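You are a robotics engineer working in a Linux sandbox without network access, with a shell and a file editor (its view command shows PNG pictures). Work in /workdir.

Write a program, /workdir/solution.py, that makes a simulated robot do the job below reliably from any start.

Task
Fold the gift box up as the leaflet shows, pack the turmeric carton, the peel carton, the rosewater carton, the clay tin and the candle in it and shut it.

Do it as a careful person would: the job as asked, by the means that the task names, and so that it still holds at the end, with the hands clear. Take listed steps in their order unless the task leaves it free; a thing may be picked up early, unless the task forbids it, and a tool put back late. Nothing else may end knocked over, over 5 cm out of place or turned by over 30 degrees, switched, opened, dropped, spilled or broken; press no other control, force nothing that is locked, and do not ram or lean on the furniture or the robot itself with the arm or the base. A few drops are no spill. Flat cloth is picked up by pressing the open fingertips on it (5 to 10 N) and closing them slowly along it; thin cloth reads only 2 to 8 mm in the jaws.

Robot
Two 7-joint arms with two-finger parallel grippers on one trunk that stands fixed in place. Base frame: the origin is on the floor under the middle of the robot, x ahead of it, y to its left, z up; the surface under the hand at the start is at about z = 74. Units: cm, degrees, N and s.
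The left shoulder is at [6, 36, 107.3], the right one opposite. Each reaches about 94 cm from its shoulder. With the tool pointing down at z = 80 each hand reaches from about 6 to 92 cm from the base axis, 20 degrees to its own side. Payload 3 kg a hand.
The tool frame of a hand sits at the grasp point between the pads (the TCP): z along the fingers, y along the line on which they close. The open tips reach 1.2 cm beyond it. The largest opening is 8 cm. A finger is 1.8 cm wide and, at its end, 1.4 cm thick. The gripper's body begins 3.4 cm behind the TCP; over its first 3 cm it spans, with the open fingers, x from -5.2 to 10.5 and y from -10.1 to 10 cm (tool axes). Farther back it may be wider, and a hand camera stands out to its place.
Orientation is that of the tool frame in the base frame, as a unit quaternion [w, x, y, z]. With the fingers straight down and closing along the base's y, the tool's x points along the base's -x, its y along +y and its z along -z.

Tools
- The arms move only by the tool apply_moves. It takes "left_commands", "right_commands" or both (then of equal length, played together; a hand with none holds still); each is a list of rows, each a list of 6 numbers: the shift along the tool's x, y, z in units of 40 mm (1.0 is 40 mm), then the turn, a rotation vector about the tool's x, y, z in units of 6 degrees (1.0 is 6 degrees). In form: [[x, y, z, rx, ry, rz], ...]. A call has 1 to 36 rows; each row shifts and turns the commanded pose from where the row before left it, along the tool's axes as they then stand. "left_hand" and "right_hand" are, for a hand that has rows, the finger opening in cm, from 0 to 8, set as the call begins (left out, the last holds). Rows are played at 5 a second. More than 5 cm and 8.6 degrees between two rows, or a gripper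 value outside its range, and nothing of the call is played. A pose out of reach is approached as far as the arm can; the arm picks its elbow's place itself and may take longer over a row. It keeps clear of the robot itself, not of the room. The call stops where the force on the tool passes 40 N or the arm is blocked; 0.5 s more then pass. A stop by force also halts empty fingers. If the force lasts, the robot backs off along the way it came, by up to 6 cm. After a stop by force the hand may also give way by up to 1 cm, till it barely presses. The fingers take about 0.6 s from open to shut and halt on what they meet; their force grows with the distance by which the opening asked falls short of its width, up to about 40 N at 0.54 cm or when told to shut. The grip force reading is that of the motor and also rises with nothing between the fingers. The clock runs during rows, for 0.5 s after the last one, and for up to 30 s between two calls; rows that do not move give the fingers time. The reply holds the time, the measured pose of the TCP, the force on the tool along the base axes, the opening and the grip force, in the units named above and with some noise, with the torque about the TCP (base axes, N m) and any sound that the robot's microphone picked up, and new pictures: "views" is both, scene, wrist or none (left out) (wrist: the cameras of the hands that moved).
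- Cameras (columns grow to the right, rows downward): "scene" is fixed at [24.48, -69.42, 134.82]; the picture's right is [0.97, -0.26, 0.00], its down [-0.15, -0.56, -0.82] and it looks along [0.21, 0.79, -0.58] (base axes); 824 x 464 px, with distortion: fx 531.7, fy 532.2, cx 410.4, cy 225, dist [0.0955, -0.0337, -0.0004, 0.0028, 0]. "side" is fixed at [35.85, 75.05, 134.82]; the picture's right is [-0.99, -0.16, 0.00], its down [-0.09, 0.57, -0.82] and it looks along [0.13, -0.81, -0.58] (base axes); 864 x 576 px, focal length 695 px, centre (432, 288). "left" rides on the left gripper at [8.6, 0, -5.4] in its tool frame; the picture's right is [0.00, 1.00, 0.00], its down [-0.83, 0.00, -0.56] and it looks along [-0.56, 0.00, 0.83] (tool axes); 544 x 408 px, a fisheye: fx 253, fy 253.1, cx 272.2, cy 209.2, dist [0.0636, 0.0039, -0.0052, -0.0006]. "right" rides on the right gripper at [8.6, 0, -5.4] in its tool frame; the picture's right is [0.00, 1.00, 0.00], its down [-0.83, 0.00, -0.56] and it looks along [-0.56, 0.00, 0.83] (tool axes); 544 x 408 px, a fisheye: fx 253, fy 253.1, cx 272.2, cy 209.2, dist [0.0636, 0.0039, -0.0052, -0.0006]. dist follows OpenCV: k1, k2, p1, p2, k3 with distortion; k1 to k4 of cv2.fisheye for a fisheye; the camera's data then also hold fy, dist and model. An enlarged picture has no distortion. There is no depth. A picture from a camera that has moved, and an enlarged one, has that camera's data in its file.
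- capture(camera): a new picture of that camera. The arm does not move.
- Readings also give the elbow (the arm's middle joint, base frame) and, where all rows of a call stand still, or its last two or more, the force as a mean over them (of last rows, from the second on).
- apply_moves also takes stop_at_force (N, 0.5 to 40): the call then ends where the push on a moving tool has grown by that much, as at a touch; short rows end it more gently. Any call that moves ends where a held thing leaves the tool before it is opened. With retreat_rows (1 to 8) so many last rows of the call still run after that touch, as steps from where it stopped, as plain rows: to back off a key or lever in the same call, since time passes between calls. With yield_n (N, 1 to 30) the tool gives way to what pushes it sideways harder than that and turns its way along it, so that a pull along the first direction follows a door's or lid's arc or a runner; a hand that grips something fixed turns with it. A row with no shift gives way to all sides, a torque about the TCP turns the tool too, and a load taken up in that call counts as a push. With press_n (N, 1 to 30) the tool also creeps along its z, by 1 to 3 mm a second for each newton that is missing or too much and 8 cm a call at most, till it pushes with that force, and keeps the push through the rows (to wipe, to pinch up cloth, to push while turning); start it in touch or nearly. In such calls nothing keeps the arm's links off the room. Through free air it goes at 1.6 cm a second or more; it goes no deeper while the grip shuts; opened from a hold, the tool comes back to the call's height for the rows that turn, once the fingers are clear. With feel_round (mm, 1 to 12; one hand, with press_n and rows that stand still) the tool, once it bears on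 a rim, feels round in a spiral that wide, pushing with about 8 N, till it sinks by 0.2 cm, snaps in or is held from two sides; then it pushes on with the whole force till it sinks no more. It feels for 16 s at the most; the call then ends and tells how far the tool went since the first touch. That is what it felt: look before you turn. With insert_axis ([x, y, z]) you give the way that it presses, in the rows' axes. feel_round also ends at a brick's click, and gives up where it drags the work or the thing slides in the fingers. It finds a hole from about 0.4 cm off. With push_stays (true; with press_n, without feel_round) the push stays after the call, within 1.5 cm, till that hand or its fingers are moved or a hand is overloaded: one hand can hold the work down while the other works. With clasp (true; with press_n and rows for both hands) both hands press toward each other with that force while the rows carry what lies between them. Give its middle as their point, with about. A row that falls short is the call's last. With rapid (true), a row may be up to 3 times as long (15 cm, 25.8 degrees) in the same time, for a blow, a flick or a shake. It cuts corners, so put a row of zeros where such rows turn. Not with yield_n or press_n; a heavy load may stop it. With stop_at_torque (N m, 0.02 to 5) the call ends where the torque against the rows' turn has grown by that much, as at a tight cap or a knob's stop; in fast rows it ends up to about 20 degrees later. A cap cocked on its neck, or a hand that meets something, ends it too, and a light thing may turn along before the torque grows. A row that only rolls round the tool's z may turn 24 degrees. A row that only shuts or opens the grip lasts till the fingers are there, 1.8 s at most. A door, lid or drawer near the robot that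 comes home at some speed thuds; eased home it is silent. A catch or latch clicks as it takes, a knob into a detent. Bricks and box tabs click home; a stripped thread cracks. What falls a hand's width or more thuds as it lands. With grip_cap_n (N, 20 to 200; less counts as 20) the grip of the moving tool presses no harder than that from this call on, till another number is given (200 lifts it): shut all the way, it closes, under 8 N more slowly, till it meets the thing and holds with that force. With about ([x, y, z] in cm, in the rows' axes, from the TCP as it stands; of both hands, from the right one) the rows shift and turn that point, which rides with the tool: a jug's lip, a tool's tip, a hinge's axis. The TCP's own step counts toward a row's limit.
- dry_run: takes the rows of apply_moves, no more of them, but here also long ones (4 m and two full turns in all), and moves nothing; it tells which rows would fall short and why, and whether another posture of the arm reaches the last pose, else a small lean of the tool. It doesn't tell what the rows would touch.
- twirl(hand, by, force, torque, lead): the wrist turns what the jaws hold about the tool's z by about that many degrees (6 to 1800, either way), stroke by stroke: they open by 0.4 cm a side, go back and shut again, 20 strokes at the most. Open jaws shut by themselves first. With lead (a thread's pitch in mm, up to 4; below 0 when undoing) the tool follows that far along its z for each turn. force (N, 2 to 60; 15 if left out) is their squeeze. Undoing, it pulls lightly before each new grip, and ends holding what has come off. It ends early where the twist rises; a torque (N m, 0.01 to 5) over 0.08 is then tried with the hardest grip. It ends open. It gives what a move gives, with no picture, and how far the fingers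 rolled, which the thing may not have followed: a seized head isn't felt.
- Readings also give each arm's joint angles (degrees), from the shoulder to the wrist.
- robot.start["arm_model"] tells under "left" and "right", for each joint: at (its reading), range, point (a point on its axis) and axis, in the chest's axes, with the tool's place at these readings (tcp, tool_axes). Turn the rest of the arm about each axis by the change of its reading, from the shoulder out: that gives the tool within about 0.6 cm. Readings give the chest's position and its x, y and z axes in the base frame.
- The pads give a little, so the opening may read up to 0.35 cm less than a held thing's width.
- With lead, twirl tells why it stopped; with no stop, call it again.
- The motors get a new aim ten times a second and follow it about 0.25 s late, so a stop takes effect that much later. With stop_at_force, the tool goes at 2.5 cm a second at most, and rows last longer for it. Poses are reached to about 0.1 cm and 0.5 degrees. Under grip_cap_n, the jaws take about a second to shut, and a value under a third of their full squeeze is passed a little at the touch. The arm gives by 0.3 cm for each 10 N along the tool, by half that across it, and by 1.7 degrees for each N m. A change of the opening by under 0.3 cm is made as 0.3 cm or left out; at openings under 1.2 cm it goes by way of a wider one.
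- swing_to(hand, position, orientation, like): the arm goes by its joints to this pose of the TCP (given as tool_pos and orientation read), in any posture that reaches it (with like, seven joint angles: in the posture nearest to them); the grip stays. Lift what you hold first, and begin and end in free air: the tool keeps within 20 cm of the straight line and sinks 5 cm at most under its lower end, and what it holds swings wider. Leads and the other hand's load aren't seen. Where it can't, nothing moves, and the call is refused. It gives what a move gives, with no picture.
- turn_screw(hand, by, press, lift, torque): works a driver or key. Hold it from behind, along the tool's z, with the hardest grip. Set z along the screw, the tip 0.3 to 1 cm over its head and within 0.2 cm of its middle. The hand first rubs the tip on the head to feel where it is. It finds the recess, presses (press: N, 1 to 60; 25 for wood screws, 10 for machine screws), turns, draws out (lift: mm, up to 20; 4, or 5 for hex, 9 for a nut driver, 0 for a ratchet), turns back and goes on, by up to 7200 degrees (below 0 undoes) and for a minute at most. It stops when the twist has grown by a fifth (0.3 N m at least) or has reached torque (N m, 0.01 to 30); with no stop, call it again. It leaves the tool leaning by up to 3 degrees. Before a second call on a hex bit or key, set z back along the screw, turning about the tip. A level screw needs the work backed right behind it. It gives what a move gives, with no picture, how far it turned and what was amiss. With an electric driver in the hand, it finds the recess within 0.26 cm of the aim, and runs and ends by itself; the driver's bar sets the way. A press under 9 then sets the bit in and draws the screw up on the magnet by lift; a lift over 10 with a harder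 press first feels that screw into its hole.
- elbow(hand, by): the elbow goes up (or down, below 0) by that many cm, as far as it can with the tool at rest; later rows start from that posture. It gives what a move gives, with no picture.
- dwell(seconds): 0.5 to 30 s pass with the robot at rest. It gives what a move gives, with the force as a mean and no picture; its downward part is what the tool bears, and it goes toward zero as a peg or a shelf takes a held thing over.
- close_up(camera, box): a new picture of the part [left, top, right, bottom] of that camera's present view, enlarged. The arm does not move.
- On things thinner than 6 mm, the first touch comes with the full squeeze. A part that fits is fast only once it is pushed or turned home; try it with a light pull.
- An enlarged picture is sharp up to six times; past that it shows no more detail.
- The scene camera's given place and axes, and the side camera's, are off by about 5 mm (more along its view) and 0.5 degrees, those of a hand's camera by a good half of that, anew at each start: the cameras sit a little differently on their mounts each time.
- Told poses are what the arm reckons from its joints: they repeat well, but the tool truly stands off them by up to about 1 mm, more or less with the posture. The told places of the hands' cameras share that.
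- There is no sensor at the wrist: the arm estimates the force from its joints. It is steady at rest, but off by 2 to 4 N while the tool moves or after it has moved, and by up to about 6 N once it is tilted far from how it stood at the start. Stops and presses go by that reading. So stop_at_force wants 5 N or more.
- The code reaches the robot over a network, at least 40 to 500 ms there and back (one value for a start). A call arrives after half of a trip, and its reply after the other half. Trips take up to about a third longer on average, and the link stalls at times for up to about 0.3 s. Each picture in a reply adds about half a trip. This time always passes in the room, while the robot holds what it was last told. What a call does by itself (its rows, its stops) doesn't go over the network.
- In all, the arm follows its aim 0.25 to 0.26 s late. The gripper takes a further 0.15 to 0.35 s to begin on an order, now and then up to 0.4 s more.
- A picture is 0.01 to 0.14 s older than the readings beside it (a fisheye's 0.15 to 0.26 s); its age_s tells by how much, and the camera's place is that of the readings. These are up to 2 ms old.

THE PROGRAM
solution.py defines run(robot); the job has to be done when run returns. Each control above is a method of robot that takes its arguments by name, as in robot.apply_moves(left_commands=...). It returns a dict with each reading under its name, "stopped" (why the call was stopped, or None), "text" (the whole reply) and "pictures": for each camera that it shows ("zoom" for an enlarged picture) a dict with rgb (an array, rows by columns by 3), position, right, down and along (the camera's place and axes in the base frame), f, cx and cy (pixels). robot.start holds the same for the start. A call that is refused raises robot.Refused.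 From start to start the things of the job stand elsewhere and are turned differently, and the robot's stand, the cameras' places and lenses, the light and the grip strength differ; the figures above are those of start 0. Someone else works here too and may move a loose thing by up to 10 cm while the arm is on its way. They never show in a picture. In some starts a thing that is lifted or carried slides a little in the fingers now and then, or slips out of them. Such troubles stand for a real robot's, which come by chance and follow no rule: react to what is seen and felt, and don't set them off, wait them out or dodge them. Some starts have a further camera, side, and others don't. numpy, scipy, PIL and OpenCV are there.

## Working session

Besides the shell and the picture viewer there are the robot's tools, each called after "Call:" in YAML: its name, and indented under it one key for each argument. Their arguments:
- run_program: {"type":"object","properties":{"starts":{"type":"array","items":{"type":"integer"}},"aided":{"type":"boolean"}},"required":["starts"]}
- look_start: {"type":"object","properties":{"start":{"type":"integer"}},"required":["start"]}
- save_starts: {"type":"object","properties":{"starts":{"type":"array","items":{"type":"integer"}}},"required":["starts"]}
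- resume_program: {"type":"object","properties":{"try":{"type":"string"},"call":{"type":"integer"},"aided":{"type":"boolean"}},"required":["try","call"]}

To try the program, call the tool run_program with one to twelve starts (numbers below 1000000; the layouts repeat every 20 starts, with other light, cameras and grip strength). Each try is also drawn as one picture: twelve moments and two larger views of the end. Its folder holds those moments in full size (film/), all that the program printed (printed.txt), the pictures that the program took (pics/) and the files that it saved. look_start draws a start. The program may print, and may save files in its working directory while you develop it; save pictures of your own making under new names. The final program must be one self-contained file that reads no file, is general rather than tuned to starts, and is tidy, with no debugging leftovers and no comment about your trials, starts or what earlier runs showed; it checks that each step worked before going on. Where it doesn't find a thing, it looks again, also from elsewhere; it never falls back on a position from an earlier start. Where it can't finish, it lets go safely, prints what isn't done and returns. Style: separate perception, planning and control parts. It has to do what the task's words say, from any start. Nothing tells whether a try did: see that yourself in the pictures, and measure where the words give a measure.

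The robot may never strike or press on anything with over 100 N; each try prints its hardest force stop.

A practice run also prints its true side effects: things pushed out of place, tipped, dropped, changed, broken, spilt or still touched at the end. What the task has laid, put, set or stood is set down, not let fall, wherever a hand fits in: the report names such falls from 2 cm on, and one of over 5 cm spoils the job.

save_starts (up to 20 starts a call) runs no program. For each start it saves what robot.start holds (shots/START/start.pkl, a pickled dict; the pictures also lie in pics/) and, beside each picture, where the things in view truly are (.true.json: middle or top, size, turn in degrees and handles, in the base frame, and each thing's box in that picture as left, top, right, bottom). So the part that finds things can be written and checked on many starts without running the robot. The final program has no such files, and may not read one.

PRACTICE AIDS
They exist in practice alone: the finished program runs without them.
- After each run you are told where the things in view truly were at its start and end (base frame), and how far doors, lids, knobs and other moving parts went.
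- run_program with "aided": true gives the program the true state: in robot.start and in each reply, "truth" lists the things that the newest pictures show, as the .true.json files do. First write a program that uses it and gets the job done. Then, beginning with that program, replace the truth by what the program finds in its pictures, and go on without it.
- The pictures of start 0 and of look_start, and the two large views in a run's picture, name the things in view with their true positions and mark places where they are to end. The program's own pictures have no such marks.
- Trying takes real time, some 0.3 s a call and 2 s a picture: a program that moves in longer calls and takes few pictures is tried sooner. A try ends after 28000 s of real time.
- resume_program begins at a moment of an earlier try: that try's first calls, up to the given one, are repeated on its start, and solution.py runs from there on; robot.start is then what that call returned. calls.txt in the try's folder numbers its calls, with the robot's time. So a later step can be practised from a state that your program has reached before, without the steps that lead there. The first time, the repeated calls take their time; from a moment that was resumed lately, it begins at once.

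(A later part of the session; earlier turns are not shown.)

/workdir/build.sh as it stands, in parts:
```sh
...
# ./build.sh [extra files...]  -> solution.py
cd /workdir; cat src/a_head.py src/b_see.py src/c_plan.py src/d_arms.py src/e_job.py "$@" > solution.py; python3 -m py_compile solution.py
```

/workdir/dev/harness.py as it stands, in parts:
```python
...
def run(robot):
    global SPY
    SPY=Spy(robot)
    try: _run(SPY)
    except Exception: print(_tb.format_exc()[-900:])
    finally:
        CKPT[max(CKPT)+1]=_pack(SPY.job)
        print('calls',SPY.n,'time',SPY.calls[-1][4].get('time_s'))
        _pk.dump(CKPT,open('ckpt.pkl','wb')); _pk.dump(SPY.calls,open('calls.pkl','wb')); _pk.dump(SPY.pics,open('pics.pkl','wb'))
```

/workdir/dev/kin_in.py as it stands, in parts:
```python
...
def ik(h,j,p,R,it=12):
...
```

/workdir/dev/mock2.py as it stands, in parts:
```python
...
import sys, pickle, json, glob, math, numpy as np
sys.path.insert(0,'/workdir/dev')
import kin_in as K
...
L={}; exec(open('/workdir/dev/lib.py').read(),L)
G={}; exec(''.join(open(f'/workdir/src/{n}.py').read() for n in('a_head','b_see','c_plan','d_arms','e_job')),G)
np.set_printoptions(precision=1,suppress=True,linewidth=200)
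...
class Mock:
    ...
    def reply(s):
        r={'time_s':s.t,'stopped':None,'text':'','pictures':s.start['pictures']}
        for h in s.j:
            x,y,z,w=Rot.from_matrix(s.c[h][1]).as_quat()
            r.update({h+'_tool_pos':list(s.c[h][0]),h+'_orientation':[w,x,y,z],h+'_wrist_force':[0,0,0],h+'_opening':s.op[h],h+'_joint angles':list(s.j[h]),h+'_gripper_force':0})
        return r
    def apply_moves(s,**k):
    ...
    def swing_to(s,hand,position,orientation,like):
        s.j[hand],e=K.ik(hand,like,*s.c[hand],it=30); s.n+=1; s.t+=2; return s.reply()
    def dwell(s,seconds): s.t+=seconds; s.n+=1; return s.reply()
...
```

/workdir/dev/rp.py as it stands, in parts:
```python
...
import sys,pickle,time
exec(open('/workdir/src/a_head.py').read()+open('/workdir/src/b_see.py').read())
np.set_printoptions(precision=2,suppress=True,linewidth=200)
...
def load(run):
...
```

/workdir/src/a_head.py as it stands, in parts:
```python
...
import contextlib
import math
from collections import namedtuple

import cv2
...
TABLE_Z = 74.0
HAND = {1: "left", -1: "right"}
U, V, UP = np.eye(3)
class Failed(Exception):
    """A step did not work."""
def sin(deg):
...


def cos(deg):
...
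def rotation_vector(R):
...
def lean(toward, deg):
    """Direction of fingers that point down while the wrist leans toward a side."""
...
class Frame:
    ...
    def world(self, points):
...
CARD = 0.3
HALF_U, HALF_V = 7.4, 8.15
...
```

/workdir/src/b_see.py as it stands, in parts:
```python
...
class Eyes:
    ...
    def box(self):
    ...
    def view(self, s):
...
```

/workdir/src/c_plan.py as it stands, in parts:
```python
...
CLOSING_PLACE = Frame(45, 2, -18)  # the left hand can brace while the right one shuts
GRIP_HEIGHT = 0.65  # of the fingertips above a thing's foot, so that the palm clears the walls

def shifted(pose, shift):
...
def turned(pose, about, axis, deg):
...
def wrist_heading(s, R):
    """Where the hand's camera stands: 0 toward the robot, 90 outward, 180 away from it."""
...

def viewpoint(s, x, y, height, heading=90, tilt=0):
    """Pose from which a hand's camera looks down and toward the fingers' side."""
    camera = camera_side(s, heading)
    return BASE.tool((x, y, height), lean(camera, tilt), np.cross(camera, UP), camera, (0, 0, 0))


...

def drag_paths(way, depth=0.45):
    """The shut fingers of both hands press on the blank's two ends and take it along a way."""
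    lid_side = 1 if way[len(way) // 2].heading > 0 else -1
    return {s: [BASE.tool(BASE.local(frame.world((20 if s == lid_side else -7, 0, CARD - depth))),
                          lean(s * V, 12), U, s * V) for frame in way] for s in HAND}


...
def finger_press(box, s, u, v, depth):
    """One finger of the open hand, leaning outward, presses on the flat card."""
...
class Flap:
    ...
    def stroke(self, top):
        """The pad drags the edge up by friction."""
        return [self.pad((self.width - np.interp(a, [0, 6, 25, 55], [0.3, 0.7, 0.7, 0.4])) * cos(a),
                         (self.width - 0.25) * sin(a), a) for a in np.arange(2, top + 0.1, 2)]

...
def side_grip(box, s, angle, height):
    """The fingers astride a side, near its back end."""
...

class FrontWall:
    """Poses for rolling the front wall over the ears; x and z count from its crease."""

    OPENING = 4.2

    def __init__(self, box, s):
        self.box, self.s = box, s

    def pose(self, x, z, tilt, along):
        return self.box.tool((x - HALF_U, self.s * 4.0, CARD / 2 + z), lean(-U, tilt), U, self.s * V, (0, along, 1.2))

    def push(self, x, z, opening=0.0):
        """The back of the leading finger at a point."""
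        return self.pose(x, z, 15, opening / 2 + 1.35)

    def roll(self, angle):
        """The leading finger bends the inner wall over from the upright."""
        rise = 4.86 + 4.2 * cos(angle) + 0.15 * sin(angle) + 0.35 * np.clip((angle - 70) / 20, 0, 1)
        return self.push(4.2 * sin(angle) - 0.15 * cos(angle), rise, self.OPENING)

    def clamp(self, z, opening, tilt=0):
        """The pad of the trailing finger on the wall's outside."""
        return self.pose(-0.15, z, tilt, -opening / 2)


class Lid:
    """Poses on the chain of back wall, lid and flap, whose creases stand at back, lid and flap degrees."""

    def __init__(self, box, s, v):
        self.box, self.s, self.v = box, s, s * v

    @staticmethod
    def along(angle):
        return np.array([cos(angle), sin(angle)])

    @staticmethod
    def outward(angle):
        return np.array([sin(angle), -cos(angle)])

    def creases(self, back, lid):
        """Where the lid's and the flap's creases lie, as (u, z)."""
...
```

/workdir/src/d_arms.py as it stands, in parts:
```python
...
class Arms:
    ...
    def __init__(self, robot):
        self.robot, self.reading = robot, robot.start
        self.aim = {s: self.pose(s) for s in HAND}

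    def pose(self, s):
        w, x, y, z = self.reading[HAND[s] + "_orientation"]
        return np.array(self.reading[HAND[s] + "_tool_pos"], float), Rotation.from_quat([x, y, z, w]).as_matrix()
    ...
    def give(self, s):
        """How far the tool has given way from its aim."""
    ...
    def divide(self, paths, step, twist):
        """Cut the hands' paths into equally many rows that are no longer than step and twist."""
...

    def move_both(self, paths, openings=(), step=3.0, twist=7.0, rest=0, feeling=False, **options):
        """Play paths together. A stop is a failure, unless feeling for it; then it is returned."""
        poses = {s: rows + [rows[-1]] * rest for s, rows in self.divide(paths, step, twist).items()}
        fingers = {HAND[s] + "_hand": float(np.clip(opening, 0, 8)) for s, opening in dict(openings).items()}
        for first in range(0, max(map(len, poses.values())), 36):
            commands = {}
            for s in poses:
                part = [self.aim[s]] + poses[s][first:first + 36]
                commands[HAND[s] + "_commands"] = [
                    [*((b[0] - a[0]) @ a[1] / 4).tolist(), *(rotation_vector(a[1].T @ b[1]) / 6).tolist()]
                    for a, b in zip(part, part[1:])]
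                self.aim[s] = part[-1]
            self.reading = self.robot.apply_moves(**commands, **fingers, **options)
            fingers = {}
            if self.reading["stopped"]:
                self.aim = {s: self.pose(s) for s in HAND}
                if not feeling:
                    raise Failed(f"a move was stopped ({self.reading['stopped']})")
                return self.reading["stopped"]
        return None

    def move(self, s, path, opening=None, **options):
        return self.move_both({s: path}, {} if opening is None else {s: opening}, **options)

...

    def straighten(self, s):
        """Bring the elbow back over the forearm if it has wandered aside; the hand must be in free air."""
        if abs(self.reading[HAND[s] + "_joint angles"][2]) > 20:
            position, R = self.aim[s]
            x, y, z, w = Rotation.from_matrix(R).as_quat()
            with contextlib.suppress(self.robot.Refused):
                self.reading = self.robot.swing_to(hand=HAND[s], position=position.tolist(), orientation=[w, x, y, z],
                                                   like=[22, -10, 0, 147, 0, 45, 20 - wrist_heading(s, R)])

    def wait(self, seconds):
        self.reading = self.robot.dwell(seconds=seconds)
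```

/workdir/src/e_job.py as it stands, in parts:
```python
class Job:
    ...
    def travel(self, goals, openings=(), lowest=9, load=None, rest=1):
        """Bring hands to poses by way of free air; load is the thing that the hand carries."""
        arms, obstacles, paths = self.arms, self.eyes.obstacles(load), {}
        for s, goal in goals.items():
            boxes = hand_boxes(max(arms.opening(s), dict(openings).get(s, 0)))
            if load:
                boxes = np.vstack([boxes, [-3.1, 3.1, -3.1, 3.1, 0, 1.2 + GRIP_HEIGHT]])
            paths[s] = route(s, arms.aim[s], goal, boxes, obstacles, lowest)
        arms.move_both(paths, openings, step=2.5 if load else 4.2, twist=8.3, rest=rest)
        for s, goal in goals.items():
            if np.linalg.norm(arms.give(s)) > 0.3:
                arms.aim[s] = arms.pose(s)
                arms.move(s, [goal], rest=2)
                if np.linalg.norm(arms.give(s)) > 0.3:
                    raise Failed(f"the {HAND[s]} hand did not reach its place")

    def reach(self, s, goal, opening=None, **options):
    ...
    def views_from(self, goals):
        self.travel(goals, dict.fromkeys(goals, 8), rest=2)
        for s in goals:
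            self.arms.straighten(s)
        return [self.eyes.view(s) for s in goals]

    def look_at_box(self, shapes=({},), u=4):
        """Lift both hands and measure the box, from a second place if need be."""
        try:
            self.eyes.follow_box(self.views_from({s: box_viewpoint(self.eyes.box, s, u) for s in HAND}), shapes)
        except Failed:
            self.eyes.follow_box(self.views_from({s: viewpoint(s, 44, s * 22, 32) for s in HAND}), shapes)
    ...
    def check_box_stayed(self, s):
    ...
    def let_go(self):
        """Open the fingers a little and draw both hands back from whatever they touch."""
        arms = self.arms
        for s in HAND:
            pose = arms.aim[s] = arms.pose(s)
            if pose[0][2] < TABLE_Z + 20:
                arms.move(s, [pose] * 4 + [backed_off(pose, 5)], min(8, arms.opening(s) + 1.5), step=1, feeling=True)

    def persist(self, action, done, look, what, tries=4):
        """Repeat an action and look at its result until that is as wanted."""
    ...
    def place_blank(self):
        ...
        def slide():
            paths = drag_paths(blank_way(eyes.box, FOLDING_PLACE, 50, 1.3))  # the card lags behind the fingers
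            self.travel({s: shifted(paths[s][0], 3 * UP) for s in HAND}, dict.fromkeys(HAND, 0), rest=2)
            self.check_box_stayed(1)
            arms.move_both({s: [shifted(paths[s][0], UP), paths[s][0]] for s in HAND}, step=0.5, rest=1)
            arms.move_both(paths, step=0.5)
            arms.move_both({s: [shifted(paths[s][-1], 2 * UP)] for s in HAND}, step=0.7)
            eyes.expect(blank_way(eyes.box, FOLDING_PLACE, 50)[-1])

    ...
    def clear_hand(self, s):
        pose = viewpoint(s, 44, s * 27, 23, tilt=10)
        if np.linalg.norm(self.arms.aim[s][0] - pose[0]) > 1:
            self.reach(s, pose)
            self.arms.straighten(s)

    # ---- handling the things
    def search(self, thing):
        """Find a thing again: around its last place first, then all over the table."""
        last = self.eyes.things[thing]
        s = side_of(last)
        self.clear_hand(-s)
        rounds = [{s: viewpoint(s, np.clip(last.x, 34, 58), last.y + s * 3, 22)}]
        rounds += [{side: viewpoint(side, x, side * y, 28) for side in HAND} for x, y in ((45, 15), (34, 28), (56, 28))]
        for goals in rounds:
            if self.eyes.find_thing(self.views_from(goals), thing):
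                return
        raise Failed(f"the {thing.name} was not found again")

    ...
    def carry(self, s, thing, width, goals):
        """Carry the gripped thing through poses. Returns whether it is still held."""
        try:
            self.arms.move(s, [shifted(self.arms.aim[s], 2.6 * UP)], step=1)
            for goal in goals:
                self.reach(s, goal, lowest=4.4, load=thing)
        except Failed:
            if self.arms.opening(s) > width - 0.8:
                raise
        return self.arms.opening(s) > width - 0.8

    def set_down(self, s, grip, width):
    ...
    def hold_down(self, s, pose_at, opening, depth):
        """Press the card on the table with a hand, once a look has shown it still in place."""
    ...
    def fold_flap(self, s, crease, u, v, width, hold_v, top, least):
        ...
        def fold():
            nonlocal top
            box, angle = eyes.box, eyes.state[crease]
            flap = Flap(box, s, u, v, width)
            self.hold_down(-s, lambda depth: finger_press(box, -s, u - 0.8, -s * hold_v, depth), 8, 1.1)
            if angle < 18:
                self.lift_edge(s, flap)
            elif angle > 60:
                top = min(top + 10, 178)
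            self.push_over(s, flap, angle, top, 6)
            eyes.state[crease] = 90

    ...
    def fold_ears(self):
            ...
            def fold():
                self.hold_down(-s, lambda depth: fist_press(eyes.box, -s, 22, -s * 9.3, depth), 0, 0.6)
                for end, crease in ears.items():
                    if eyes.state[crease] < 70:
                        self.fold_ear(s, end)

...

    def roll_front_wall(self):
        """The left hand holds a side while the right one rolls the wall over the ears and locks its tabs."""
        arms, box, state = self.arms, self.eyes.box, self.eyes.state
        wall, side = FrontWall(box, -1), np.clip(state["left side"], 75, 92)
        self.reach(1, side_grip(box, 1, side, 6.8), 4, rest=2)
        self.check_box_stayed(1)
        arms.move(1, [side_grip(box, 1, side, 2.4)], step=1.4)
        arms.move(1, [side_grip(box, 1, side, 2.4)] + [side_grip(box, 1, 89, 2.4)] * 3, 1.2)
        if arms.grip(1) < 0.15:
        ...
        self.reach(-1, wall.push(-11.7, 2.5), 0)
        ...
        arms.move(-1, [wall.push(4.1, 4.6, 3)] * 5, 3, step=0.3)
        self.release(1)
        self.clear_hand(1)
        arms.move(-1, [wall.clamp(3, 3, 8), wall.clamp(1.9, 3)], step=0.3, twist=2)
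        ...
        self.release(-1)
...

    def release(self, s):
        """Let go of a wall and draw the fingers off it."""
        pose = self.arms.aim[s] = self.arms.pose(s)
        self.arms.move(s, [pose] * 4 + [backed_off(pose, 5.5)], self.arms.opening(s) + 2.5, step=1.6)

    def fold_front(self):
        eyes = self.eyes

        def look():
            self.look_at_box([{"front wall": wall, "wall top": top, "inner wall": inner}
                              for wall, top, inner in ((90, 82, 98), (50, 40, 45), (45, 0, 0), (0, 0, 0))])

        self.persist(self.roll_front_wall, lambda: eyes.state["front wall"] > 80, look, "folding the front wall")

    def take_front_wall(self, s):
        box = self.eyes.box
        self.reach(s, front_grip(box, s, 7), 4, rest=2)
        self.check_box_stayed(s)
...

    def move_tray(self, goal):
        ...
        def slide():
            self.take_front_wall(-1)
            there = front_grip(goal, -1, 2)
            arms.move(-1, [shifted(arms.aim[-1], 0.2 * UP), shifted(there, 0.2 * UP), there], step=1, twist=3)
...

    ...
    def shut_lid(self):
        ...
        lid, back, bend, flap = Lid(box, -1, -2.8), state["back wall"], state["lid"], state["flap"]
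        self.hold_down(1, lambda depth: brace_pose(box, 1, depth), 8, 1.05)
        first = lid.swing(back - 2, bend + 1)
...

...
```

```bash
cd /workdir && cp -r src src_056 && python3 - <<'E'
import re
def sub(f,a,b,c=1):
    t=open(f).read(); assert t.count(a)>=1,(f,a); open(f,'w').write(t.replace(a,b) if c==0 else t.replace(a,b,c))
def between(f,a,b,new):
    t=open(f).read(); i=t.index(a); j=t.index(b,i) if b else len(t); open(f,'w').write(t[:i]+new+t[j:])

sub('src/a_head.py','import math\n','import math\nimport re\n')

between('src/c_plan.py','class FrontWall:','class Lid:','''class FrontWall:
    """Poses for rolling the front wall over the ears; x and z count from its crease."""

    OPENING = 4.2

    def __init__(self, box, s):
        self.box, self.s = box, s

    @staticmethod
    def along(angle):
        return np.array([-cos(angle), sin(angle)])

    def contact(self, wall, bend, tilt):
        """Where a leaning fingertip bears on the inner wall, which stands at bend to the front wall."""
        angle = wall + bend
        knee = 4.86 * self.along(wall) + 0.15 * self.along(angle - 90)
        if angle < 90 - tilt:
            return knee + 5.5 * self.along(angle) - 1.3 * self.along(90 - tilt)
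        return knee + 4.2 * self.along(angle) + (0, np.interp(angle, [160, 180], [0, 0.35]))

    def pose(self, x, z, tilt, along):
        return self.box.tool((x - HALF_U, self.s * 4.0, CARD / 2 + z), lean(-U, tilt), U, self.s * V, (0, along, 1.2))

    def pad(self, x, z):
        """The trailing pad of the open hand, as a ramp under the free edge."""
        return self.pose(x + 0.1, z, 24, -4)

    def lift(self, wall):
        return self.pad(*self.contact(wall, 0, 24))

    def push(self, x, z, opening=OPENING):
        """The back of the leading finger at a point."""
        return self.pose(x, z, 15, opening / 2 + 1.35)

    def roll(self, wall, bend, gap=0):
        return self.push(*(self.contact(wall, bend, 15) + gap * self.along(max(0, wall + bend - 90))))

    def clamp(self, z, opening, tilt=0):
        """The pad of the trailing finger on the wall's outside."""
        return self.pose(-0.15, z, tilt, -opening / 2)


''')
sub('src/c_plan.py','def drag_paths(way, depth=0.45):','def drag_paths(way, depth=0.1):')
sub('src/c_plan.py','[0.3, 0.7, 0.7, 0.4]','[0.3, 0.6, 0.6, 0.4]')
sub('src/c_plan.py','''def viewpoint(''','''def posture(model, chest, pose, last):
    """Joint angles that reach a pose with the last joint at a given angle."""
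    def errors(angles):
        tool = np.array(model["tcp"]), np.array(model["tool_axes"]).T
        for angle, at, point, axis in list(zip([*angles, last], model["at"], model["point"], model["axis"]))[::-1]:
            tool = turned(tool, point, axis, angle - at)
        return [*(chest + tool[0] - pose[0]), *(rotation_vector(tool[1].T @ pose[1]) / 3)]

    return [*least_squares(errors, [0, 20, 20, 140, -20, 40], bounds=np.transpose(model["range"][:6])).x.tolist(), last]


def viewpoint(''')

between('src/d_arms.py','    def move_both(','    def move(self','''    def play(self, poses, **options):
        """Send one call; returns what went wrong in it, if anything."""
        for s in poses:
            rows = zip([self.aim[s]] + poses[s], poses[s])
            options[HAND[s] + "_commands"] = [
                [*((b[0] - a[0]) @ a[1] / 4).tolist(), *(rotation_vector(a[1].T @ b[1]) / 6).tolist()] for a, b in rows]
            self.aim[s] = poses[s][-1]
        self.reading = self.robot.apply_moves(**options)
        trouble = self.reading["stopped"]
        for s in HAND:
            short = re.search(HAND[s] + " hand out of reach.*", self.reading["text"])
            if short or self.reading["stopped"]:
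                self.aim[s] = self.pose(s)
                trouble = trouble or short[0]
        return trouble

    def move_both(self, paths, openings=(), step=3.0, twist=7.0, rest=0, feeling=False, **options):
        """Play paths together. A stop is a failure, unless feeling for it; then it is returned."""
        poses = {s: rows + [rows[-1]] * rest for s, rows in self.divide(paths, step, twist).items()}
        fingers = {HAND[s] + "_hand": float(np.clip(opening, 0, 8)) for s, opening in dict(openings).items()}
        while any(poses.values()):
            held = {s: [self.aim[s]] for s in HAND}
            trouble = self.play({s: rows[:36] for s, rows in poses.items()}, **fingers, **options)
            if trouble and "left the tool" in trouble and not self.loaded:  # card that slides between the fingers
                row = int(re.search(r"row (\\d+)", trouble)[1]) if "row" in trouble else 1
                poses = self.divide({**held, **{s: rows[row - 1:] for s, rows in poses.items()}}, step, twist)
            elif trouble and not feeling:
                raise Failed(f"a move was cut short ({trouble})")
            elif trouble:
                return trouble
            else:
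                poses = {s: rows[36:] for s, rows in poses.items()}
            fingers = {}
        return None

''')
sub('src/d_arms.py','''for s in HAND}

    def pose(''','''for s in HAND}
        self.loaded = False

    def pose(''')
between('src/d_arms.py','    def straighten(','    def wait(','''    def swivel(self, s, angle, slack=8):
        """Swing the forearm round the hand: at 0 it comes from the robot's side, at 90 from outside."""
        position, R = self.aim[s]
        last = angle - wrist_heading(s, R)
        if abs(self.reading[HAND[s] + "_joint angles"][6] - last) > slack:
            if position[2] < TABLE_Z + 18:
                position = np.array([*position[:2], TABLE_Z + 20])
                self.move(s, [(position, R)])
            like = posture(self.robot.start["arm_model"][HAND[s]], self.reading["chest position"], (position, R), last)
            with contextlib.suppress(self.robot.Refused):
                self.reading = self.robot.swing_to(hand=HAND[s], position=position.tolist(), like=like,
                                                   orientation=np.roll(Rotation.from_matrix(R).as_quat(), 1).tolist())

''')
E
python3 -c "
import pickle
s=pickle.load(open('/workdir/shots/0/start.pkl','rb')); print(list(s.keys())); print({k:v for k,v in s.items() if 'chest' in k})
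C=pickle.load(open('/workdir/runs/056_start3/calls.pkl','rb')); print(list(C[0][4].keys())); print([list(c[4].keys()) for c in C if c[1]=='swing_to'][:1]); print([c[4]['text'] for c in C if c[1]=='swing_to'][:1])"
```

```text
['stopped', 'text', 'time_s', 'left_tool_pos', 'left_orientation', 'left_wrist_force', 'left_ft_torque', 'left_opening', 'left_gripper_force', 'left_joint angles', 'left_elbow', 'right_tool_pos', 'right_orientation', 'right_wrist_force', 'right_ft_torque', 'right_opening', 'right_gripper_force', 'right_joint angles', 'right_elbow', 'chest position', 'chest axes', 'pictures', 'arm_model']
{'chest position': [-0.01, 0.01, 107.3], 'chest axes': [[1.0, -0.0002, 0.0], [0.0002, 1.0, 0.0], [0.0, 0.0, 1.0]]}
['stopped', 'text', 'time_s', 'left_tool_pos', 'left_orientation', 'left_wrist_force', 'left_mean force', 'left_ft_torque', 'left_opening', 'left_gripper_force', 'left_joint angles', 'left_elbow', 'right_tool_pos', 'right_orientation', 'right_wrist_force', 'right_mean force', 'right_ft_torque', 'right_opening', 'right_gripper_force', 'right_joint angles', 'right_elbow', "left joints allow a turn about the tool's z of", "right joints allow a turn about the tool's z of", 'chest position', 'chest axes', 'truth']
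[['stopped', 'text', 'time_s', 'left_tool_pos', 'left_orientation', 'left_wrist_force', 'left_ft_torque', 'left_opening', 'left_gripper_force', 'left_joint angles', 'left_elbow', 'right_tool_pos', 'right_orientation', 'right_wrist_force', 'right_ft_torque', 'right_opening', 'right_gripper_force', 'right_joint angles', 'right_elbow', 'chest position', 'chest axes', 'stops so far', 'truth']]
['time_s: 182.4\nleft_tool_pos: [41.26, 13.69, 96.95]\nleft_orientation: [0.074, 0.704, 0.703, -0.073]\nleft_wrist_force: [-0.6, 0.9, 0.0]\nleft_ft_torque: [-0.03, 0.02, 0.04]\nleft_opening: 7.99\nleft_gripper_force: 0.1\nleft_joint angles: [38.8, -16.0, -9.0, 154.5, 13.4, 36.0, -70.6]\nleft_elbow: [6.1, 37.6, 139.89]\nright_tool_pos: [41.22, -18.34, 96.88]\nright_orientation: [0.074, -0.702, 0.704, 0.073]\nright_wrist_force: [0.6, -0.6, -0.1]\nright_ft_torque: [0.21, 0.36, -0.1]\nright_opening: 7.95\nright_gripper_force: 0.0\nright_joint angles: [11.4, -19.9, 13.3, 157.1, 24.4, 39.8, -84.3]\nright_elbow: [2.49, -34.8, 139.69]\nchest position: [0.02, -0.02, 107.31]\nchest axes: [[1.0, 0.0, -0.0001], [0.0, 1.0, 0.0], [0.0001, 0.0, 1.0]]\nstops so far: 1, the hardest at 40 N']
```

```bash
cd /workdir && cat > dev/ed.py <<'E'
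def sub(f,a,b,c=1):
    t=open(f).read(); assert t.count(a)>=1,(f,a); assert c==0 or t.count(a)==1,('many',f,a); open(f,'w').write(t.replace(a,b))
def between(f,a,b,new):
    t=open(f).read(); i=t.index(a); j=t.index(b,i) if b else len(t); open(f,'w').write(t[:i]+new+t[j:])
H,S,P,A,J=[f'/workdir/src/{n}.py' for n in('a_head','b_see','c_plan','d_arms','e_job')]
E
python3 - <<'E'
import sys; sys.path.insert(0,'/workdir/dev')
from ed import *
sub(J,'''        for s, goal in goals.items():
            if np.linalg.norm(arms.give(s)) > 0.3:
                arms.aim[s] = arms.pose(s)
                arms.move(s, [goal], rest=2)
                if np.linalg.norm(arms.give(s)) > 0.3:
                    raise Failed(f"the {HAND[s]} hand did not reach its place")
''','''        for s, goal in goals.items():
            if np.linalg.norm(arms.give(s)) > 0.15:
                arms.aim[s] = arms.pose(s)
                arms.move(s, [goal], rest=2)
                if np.linalg.norm(arms.give(s)) > 0.3:
                    raise Failed(f"the {HAND[s]} hand did not reach its place")
''')
sub(J,'''        for s in goals:
            self.arms.straighten(s)
        return [self.eyes.view(s) for s in goals]
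''','''        return [self.eyes.view(s) for s in goals]

    def take_stance(self, name, s=1):
        """Swing both forearms to where they keep clear of each other while the hand s does a job."""
        for side, angle in sorted(zip((s, -s), STANCES[name]), key=lambda entry: -entry[1]):
            self.arms.swivel(side, angle)
''')
sub(J,"            pose = arms.aim[s] = arms.pose(s)\n            if pose[0][2] < TABLE_Z + 20:","            pose = arms.pose(s)\n            if pose[0][2] < TABLE_Z + 20:")
sub(J,"        pose = self.arms.aim[s] = self.arms.pose(s)\n","        pose = self.arms.pose(s)\n")
sub(J,'''            self.reach(s, pose)
            self.arms.straighten(s)
''','''            self.reach(s, pose)
''')
sub(J,'''        self.clear_hand(-s)
        grip, width, _ =''','''        self.clear_hand(-s)
        self.take_stance("pick", s)
        grip, width, _ =''')
sub(J,'''            paths = drag_paths(''','''            self.take_stance("drag")
            paths = drag_paths(''')
sub(J,'''        try:
            self.arms.move(s, [shifted(self.arms.aim[s], 2.6 * UP)], step=1)
''','''        self.arms.loaded = True
        try:
            self.arms.move(s, [shifted(self.arms.aim[s], 2.6 * UP)], step=1)
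''')
sub(J,'''                raise
        return self.arms''','''                raise
        finally:
            self.arms.loaded = False
        return self.arms''')
sub(J,'''            self.hold_down(-s, lambda depth: finger_press(box, -s, u - 0.8, -s * hold_v, depth), 8, 1.1)''','''            self.take_stance(crease.split()[1], s)
            self.hold_down(-s, lambda depth: finger_press(box, -s, u - 0.8, -s * hold_v, depth), 8, 1.0)''')
sub(J,'''                self.hold_down(-s, lambda depth: fist_press''','''                self.take_stance("ears", s)
                self.hold_down(-s, lambda depth: fist_press''')
between(J,'    def roll_front_wall(','        self.release(1)\n        self.clear_hand(1)','''    def take_left_side(self):
        arms, box, side = self.arms, self.eyes.box, np.clip(self.eyes.state["left side"], 75, 92)
        self.reach(1, side_grip(box, 1, side, 6.8), 4, rest=2)
        self.check_box_stayed(1)
        arms.move(1, [side_grip(box, 1, side, 2.4)], step=1.4)
        arms.move(1, [side_grip(box, 1, side, 2.4)] + [side_grip(box, 1, 89, 2.4)] * 3, 1.2)
        if arms.grip(1) < 0.15:
            raise Failed("the left side was not between the fingers")
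        arms.move(1, [side_grip(box, 1, 89, 1.9)], step=0.3)

    def raise_front_wall(self):
        """The left hand tips the box, so that the right one gets under the wall's edge and lifts it."""
        arms, box = self.arms, self.eyes.box
        wall, angle = FrontWall(box, -1), self.eyes.state["front wall"]
        self.take_stance("raise front", -1)
        self.take_left_side()
        held = arms.aim[1]

        def tipped(deg):
            return turned(held, box.world((HALF_U, 0, 0)), box.R @ V, deg)

        arms.move(1, [tipped(max(0, 8 - 0.4 * angle))], twist=2)
        self.reach(-1, wall.pad(-11.8, 2.5), 8)
        arms.move(-1, [wall.pad(-11.3, 0.7), wall.pad(-9.7, 0.7)], step=0.5)
        arms.move_both({-1: [wall.lift(14), wall.lift(17)], 1: [tipped(2), held]}, step=0.3, twist=1.5)
        arms.move(-1, [wall.lift(a) for a in range(20, 91, 5)], step=0.7)
        arms.move(-1, [wall.lift(a) for a in range(80, 49, -10)] + [wall.pad(-10, 7), wall.pad(-10, 11)], step=1.5)
        self.eyes.state["front wall"] = 45
        self.release(1)

    def roll_front_wall(self):
        """The left hand holds a side while the right one rolls the wall over the ears and locks its tabs."""
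        arms, state = self.arms, self.eyes.state
        wall = FrontWall(self.eyes.box, -1)
        angle, bend = state["front wall"], min(state["wall top"] + state["inner wall"], 90)
        self.take_stance("roll front", -1)
        self.take_left_side()
        self.reach(-1, wall.roll(angle, bend, 1.8), wall.OPENING)
        arms.move(-1, [wall.roll(a, bend) for a in np.linspace(angle, 90, 9)], step=0.7)
        arms.move(-1, [wall.roll(90, b) for b in np.linspace(bend, 90, 10)], step=0.4)
        arms.move(-1, [wall.push(4.2, 4.6)], step=0.3)
        arms.move(-1, [wall.push(4.1, 4.6, 3)] * 5, 3, step=0.3)
''')
between(J,'    def fold_front(','    def take_front_wall(','''    def fold_front(self):
        eyes = self.eyes

        def look(*shapes):
            self.look_at_box([dict(zip(("front wall", "wall top", "inner wall"), shape)) for shape in shapes], 0)

        self.persist(self.raise_front_wall, lambda: eyes.state["front wall"] > 25,
                     lambda: look((45, 0, 0), (20, 0, 0), (0, 0, 0), (30, 25, 0)), "raising the front wall")
        self.persist(self.roll_front_wall, lambda: eyes.state["front wall"] > 80,
                     lambda: look((90, 82, 98), (50, 45, 45), (50, 45, 0), (45, 0, 0)), "locking the front wall")

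''')
sub(J,'''            self.take_front_wall(-1)
            there''','''            self.take_stance("move tray", -1)
            self.take_front_wall(-1)
            there''')
sub(J,'''        self.take_front_wall(-1)
        held = arms.aim[-1]''','''        self.take_stance("back wall")
        self.take_front_wall(-1)
        held = arms.aim[-1]''')
sub(J,'''        self.hold_down(1, lambda depth: brace_pose''','''        self.take_stance("shut", -1)
        self.hold_down(1, lambda depth: brace_pose''')
sub(P,'''GRIP_HEIGHT =''','''# How far the forearms are swung outward for a job: that of the working hand, then the other.
STANCES = {"pick": (40, 40), "drag": (60, 60), "side": (60, 60), "ears": (60, 60), "raise front": (60, 60),
           "roll front": (60, 60), "move tray": (60, 60), "wing": (60, 60), "back wall": (60, 60), "shut": (60, 60)}
GRIP_HEIGHT =''')
sub('/workdir/dev/mock2.py',"'text':'',","'text':'','chest position':[0,0,107.3],")
sub('/workdir/dev/mock2.py',"s.j[hand],e=K.ik(hand,like,*s.c[hand],it=30); s.n+=1;","s.j[hand],e=K.ik(hand,like,*s.c[hand],it=30); s.n+=1; assert np.abs(s.j[hand]-like).max()<5 or print('   SWING',like,s.j[hand]) or 1;")
E
python3 dev/mock2.py 3
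```

```text
start 3
    aside turmeric carton 52 15 -> 62 20
    aside candle 56 -22 -> 55 -24
    STAND play:944<slide<place_blank right 0.91
    LIMIT play:944<lift_edge<fold left [ 164.  -25. -135.  145.  -45.   21.   63.]
    GAP play:944<lift_edge<fold 0.8 ['right', array([ -4.,  -4., -10.]), 'box', np.int64(0)]
    LIMIT play:944<hold_down<fold left [ 162.  -43. -133.  143.  -67.   16.  -10.]
    LIMIT play:944<fold_ear<fold left [ 162.  -25. -134.  133.  -30.   31.   55.]
    STAND play:944<hold_down<fold left 0.9
    UNREACH play:944<raise_front_wall<fold_front right 0.6 [ 164.  -40. -108.  155.  -98.   58.   55.] [23.7 -3.8 79.4]
    LIMIT play:944<raise_front_wall<fold_front right [ 164.  -40. -108.  155.  -98.   58.   55.]
    LIMIT play:944<take_front_wall<slide right [ 163.  -25. -130.  151.  -67.    4.   12.]
    LIMIT play:944<grip<take_front_wall right [ 164.  -41. -133.  142. -100.   13.   36.]
    LIMIT play:944<slide<move_tray right [ 164.  -41. -133.  143.  -99.   13.   35.]
    LIMIT play:944<release<slide right [ 164.  -42. -129.  146. -109.   17.   48.]
    UNREACH play:944<lift_edge<fold left 0.3 [ 164.  -45. -134.  115.  -47.   40.   54.] [57.1  5.8 80.2]
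    LIMIT play:944<take_front_wall<raise_back_wall right [ 161.  -45. -127.  146. -109.   20.   46.]
    LIMIT play:944<raise_back_wall<fold_back left [ 163.  -61. -118.   93.  -46.   71.  -39.]
    UNREACH play:944<raise_back_wall<fold_back left 2.7 [ 164.  -67. -116.   85.  -50.   76.  -39.] [61.4  0.3 84.2]
    STAND play:944<raise_back_wall<fold_back left 0.82
    LIMIT play:944<release<raise_back_wall right [ 161.  -45. -127.  146. -109.   19.   46.]
    LIMIT play:944<carry<bring right [ 164.  -18. -145.  155.  -46.   14.   66.]
    UNREACH play:944<carry<bring right 0.4 [ 164.  -35. -122.  133.  -51.   39.   99.] [40.9  0.3 83.4]
    LIMIT play:944<set_down<bring right [ 164.  -39. -122.  132.  -57.   40.  102.]
The box is folded, packed and shut.
    calls 290 pictures 63 time 803
```

```bash
cd /workdir && cat > /tmp/t.py <<'E'
import sys,pickle,numpy as np
sys.path.insert(0,'dev'); import kin_in as K
G={}; exec(''.join(open(f'/workdir/src/{n}.py').read() for n in('a_head','b_see','c_plan')),G); globals().update(G)
np.set_printoptions(precision=0,suppress=True,linewidth=200)
for name,pose in (('view',viewpoint(1,44,14.5,23,tilt=12)),('clear',viewpoint(1,44,27,23,tilt=10)),('far',viewpoint(1,52,14,23,tilt=12))):
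  print(name)
  for W in range(-40,131,10):
    last=W-wrist_heading(1,pose[1]); sols=[]
    def err(a):
        F=K.fk('left',[*a,last])[7]; return [*(F[:3,3]-pose[0]),*(rotation_vector(F[:3,:3].T@pose[1])/3)]
    for g in ([20,-10,0,147,0,45],[-27,31,43,148,-56,13],[60,30,-40,148,50,20],[90,-30,-60,148,-50,20],[-60,-30,60,148,50,20],[-30,60,70,130,-100,10]):
        r=least_squares(err,g,bounds=(K.LO[:6],K.HI[:6]))
        if r.cost<1e-3 and not any(np.abs(r.x-s).max()<2 for s in sols): sols.append(r.x)
    print(W,*[(s,K.fk('left',[*s,last])[3][:3,3].round()) for s in sols])
E
python3 /tmp/t.py | sed 's/array//g; s/  */ /g; s/\.,/,/g'
```

```text
view
-40
-30
-20 (([-53, -52, 75, 145, 68, 71.]), ([ -2, 12, 128.]))
-10 (([-41, -30, 67, 147, 51, 53.]), ([ 1, 22, 136.]))
0 (([-22, -18, 49, 149, 37, 43.]), ([ 4, 28, 139.]))
10 (([ 12, -13, 15, 150, 23, 39.]), ([ 6, 34, 140.]))
20 (([ 51, -13, -24, 151, 9, 36.]), ([ 9, 38, 140.])) (([-129, 13, 156, 151, 9, 36.]), ([ 9, 38, 140.]))
30 (([ 74, -18, -49, 151, -5, 36.]), ([ 11, 42, 139.])) (([-106, 18, 131, 151, -5, 36.]), ([ 11, 42, 139.]))
40 (([ 87, -25, -63, 150, -19, 38.]), ([ 13, 46, 138.])) (([-93, 25, 117, 150, -19, 38.]), ([ 13, 46, 138.]))
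50 (([ 95, -34, -71, 149, -33, 42.]), ([ 15, 51, 135.])) (([-85, 34, 109, 149, -33, 42.]), ([ 15, 51, 135.]))
60 (([101, -46, -77, 148, -47, 49.]), ([ 18, 55, 131.])) (([-79, 46, 103, 148, -47, 49.]), ([ 18, 55, 131.]))
70 (([107, -65, -79, 146, -63, 64.]), ([ 22, 60, 122.])) (([-73, 65, 101, 146, -63, 64.]), ([ 22, 60, 122.]))
80
90
100
110
120
130
clear
-40 (([-68, -69, 72, 150, 72, 87.]), ([ 3, 6, 121.]))
-30 (([-55, -42, 65, 152, 56, 64.]), ([ 1, 16, 133.]))
-20 (([-39, -28, 50, 154, 42, 52.]), ([ 2, 25, 138.]))
-10 (([-16, -21, 28, 155, 28, 45.]), ([ 3, 31, 139.]))
0 (([ 11, -19, -1, 156, 14, 42.]), ([ 4, 37, 140.]))
10 (([ 36, -21, -27, 156, 1, 41.]), ([ 4, 42, 139.])) (([-144, 21, 153, 156, 1, 41.]), ([ 4, 42, 139.]))
20 (([ 53, -26, -45, 156, -13, 42.]), ([ 5, 47, 138.])) (([-127, 26, 135, 156, -13, 42.]), ([ 5, 47, 138.]))
30 (([ 65, -34, -58, 155, -26, 45.]), ([ 7, 52, 136.])) (([-115, 34, 122, 155, -26, 45.]), ([ 7, 52, 136.]))
40 (([ 74, -44, -68, 154, -40, 51.]), ([ 8, 57, 132.])) (([-106, 44, 112, 154, -40, 51.]), ([ 8, 57, 132.]))
50 (([ 81, -59, -74, 152, -54, 62.]), ([ 10, 63, 126.])) (([-99, 59, 106, 152, -54, 62.]), ([ 10, 63, 126.]))
60 (([ 89, -85, -76, 150, -70, 84.]), ([ 14, 67, 112.])) (([-91, 85, 104, 150, -70, 84.]), ([ 14, 67, 112.]))
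70
80
90
100
110
120
130
far
-40
-30
-20 (([-71, -46, 86, 131, 65, 69.]), ([ 6, 12, 130.])) (([109, 46, -94, 131, 65, 69.]), ([ 6, 12, 130.]))
-10 (([-69, -25, 89, 134, 47, 52.]), ([ 9, 21, 136.])) (([111, 25, -91, 134, 47, 52.]), ([ 9, 21, 136.]))
0 (([-67, -11, 90, 135, 32, 45.]), ([ 11, 27, 138.])) (([113, 11, -90, 135, 32, 45.]), ([ 11, 27, 138.]))
10 (([-48, -1, 72, 136, 18, 40.]), ([ 13, 33, 139.])) (([ 132, 1, -108, 136, 18, 40.]), ([ 13, 33, 139.]))
20 (([111, -9, -88, 137, 4, 39.]), ([ 15, 37, 139.])) (([-69, 9, 92, 137, 4, 39.]), ([ 15, 37, 139.]))
30 (([112, -17, -89, 137, -10, 39.]), ([ 17, 41, 137.])) (([-68, 17, 91, 137, -10, 39.]), ([ 17, 41, 137.]))
40 (([113, -27, -90, 136, -24, 42.]), ([ 19, 46, 136.])) (([-67, 27, 90, 136, -24, 42.]), ([ 19, 46, 136.]))
50 (([114, -38, -89, 135, -39, 47.]), ([ 21, 51, 132.])) (([-66, 38, 91, 135, -39, 47.]), ([ 21, 51, 132.]))
60 (([115, -54, -87, 133, -54, 58.]), ([ 24, 56, 126.])) (([-65, 54, 93, 133, -54, 58.]), ([ 24, 56, 126.]))
70 (([119, -86, -80, 130, -76, 83.]), ([ 28, 60, 111.])) (([-61, 86, 100, 130, -76, 83.]), ([ 28, 60, 111.]))
80
90
100
110
120
130
```

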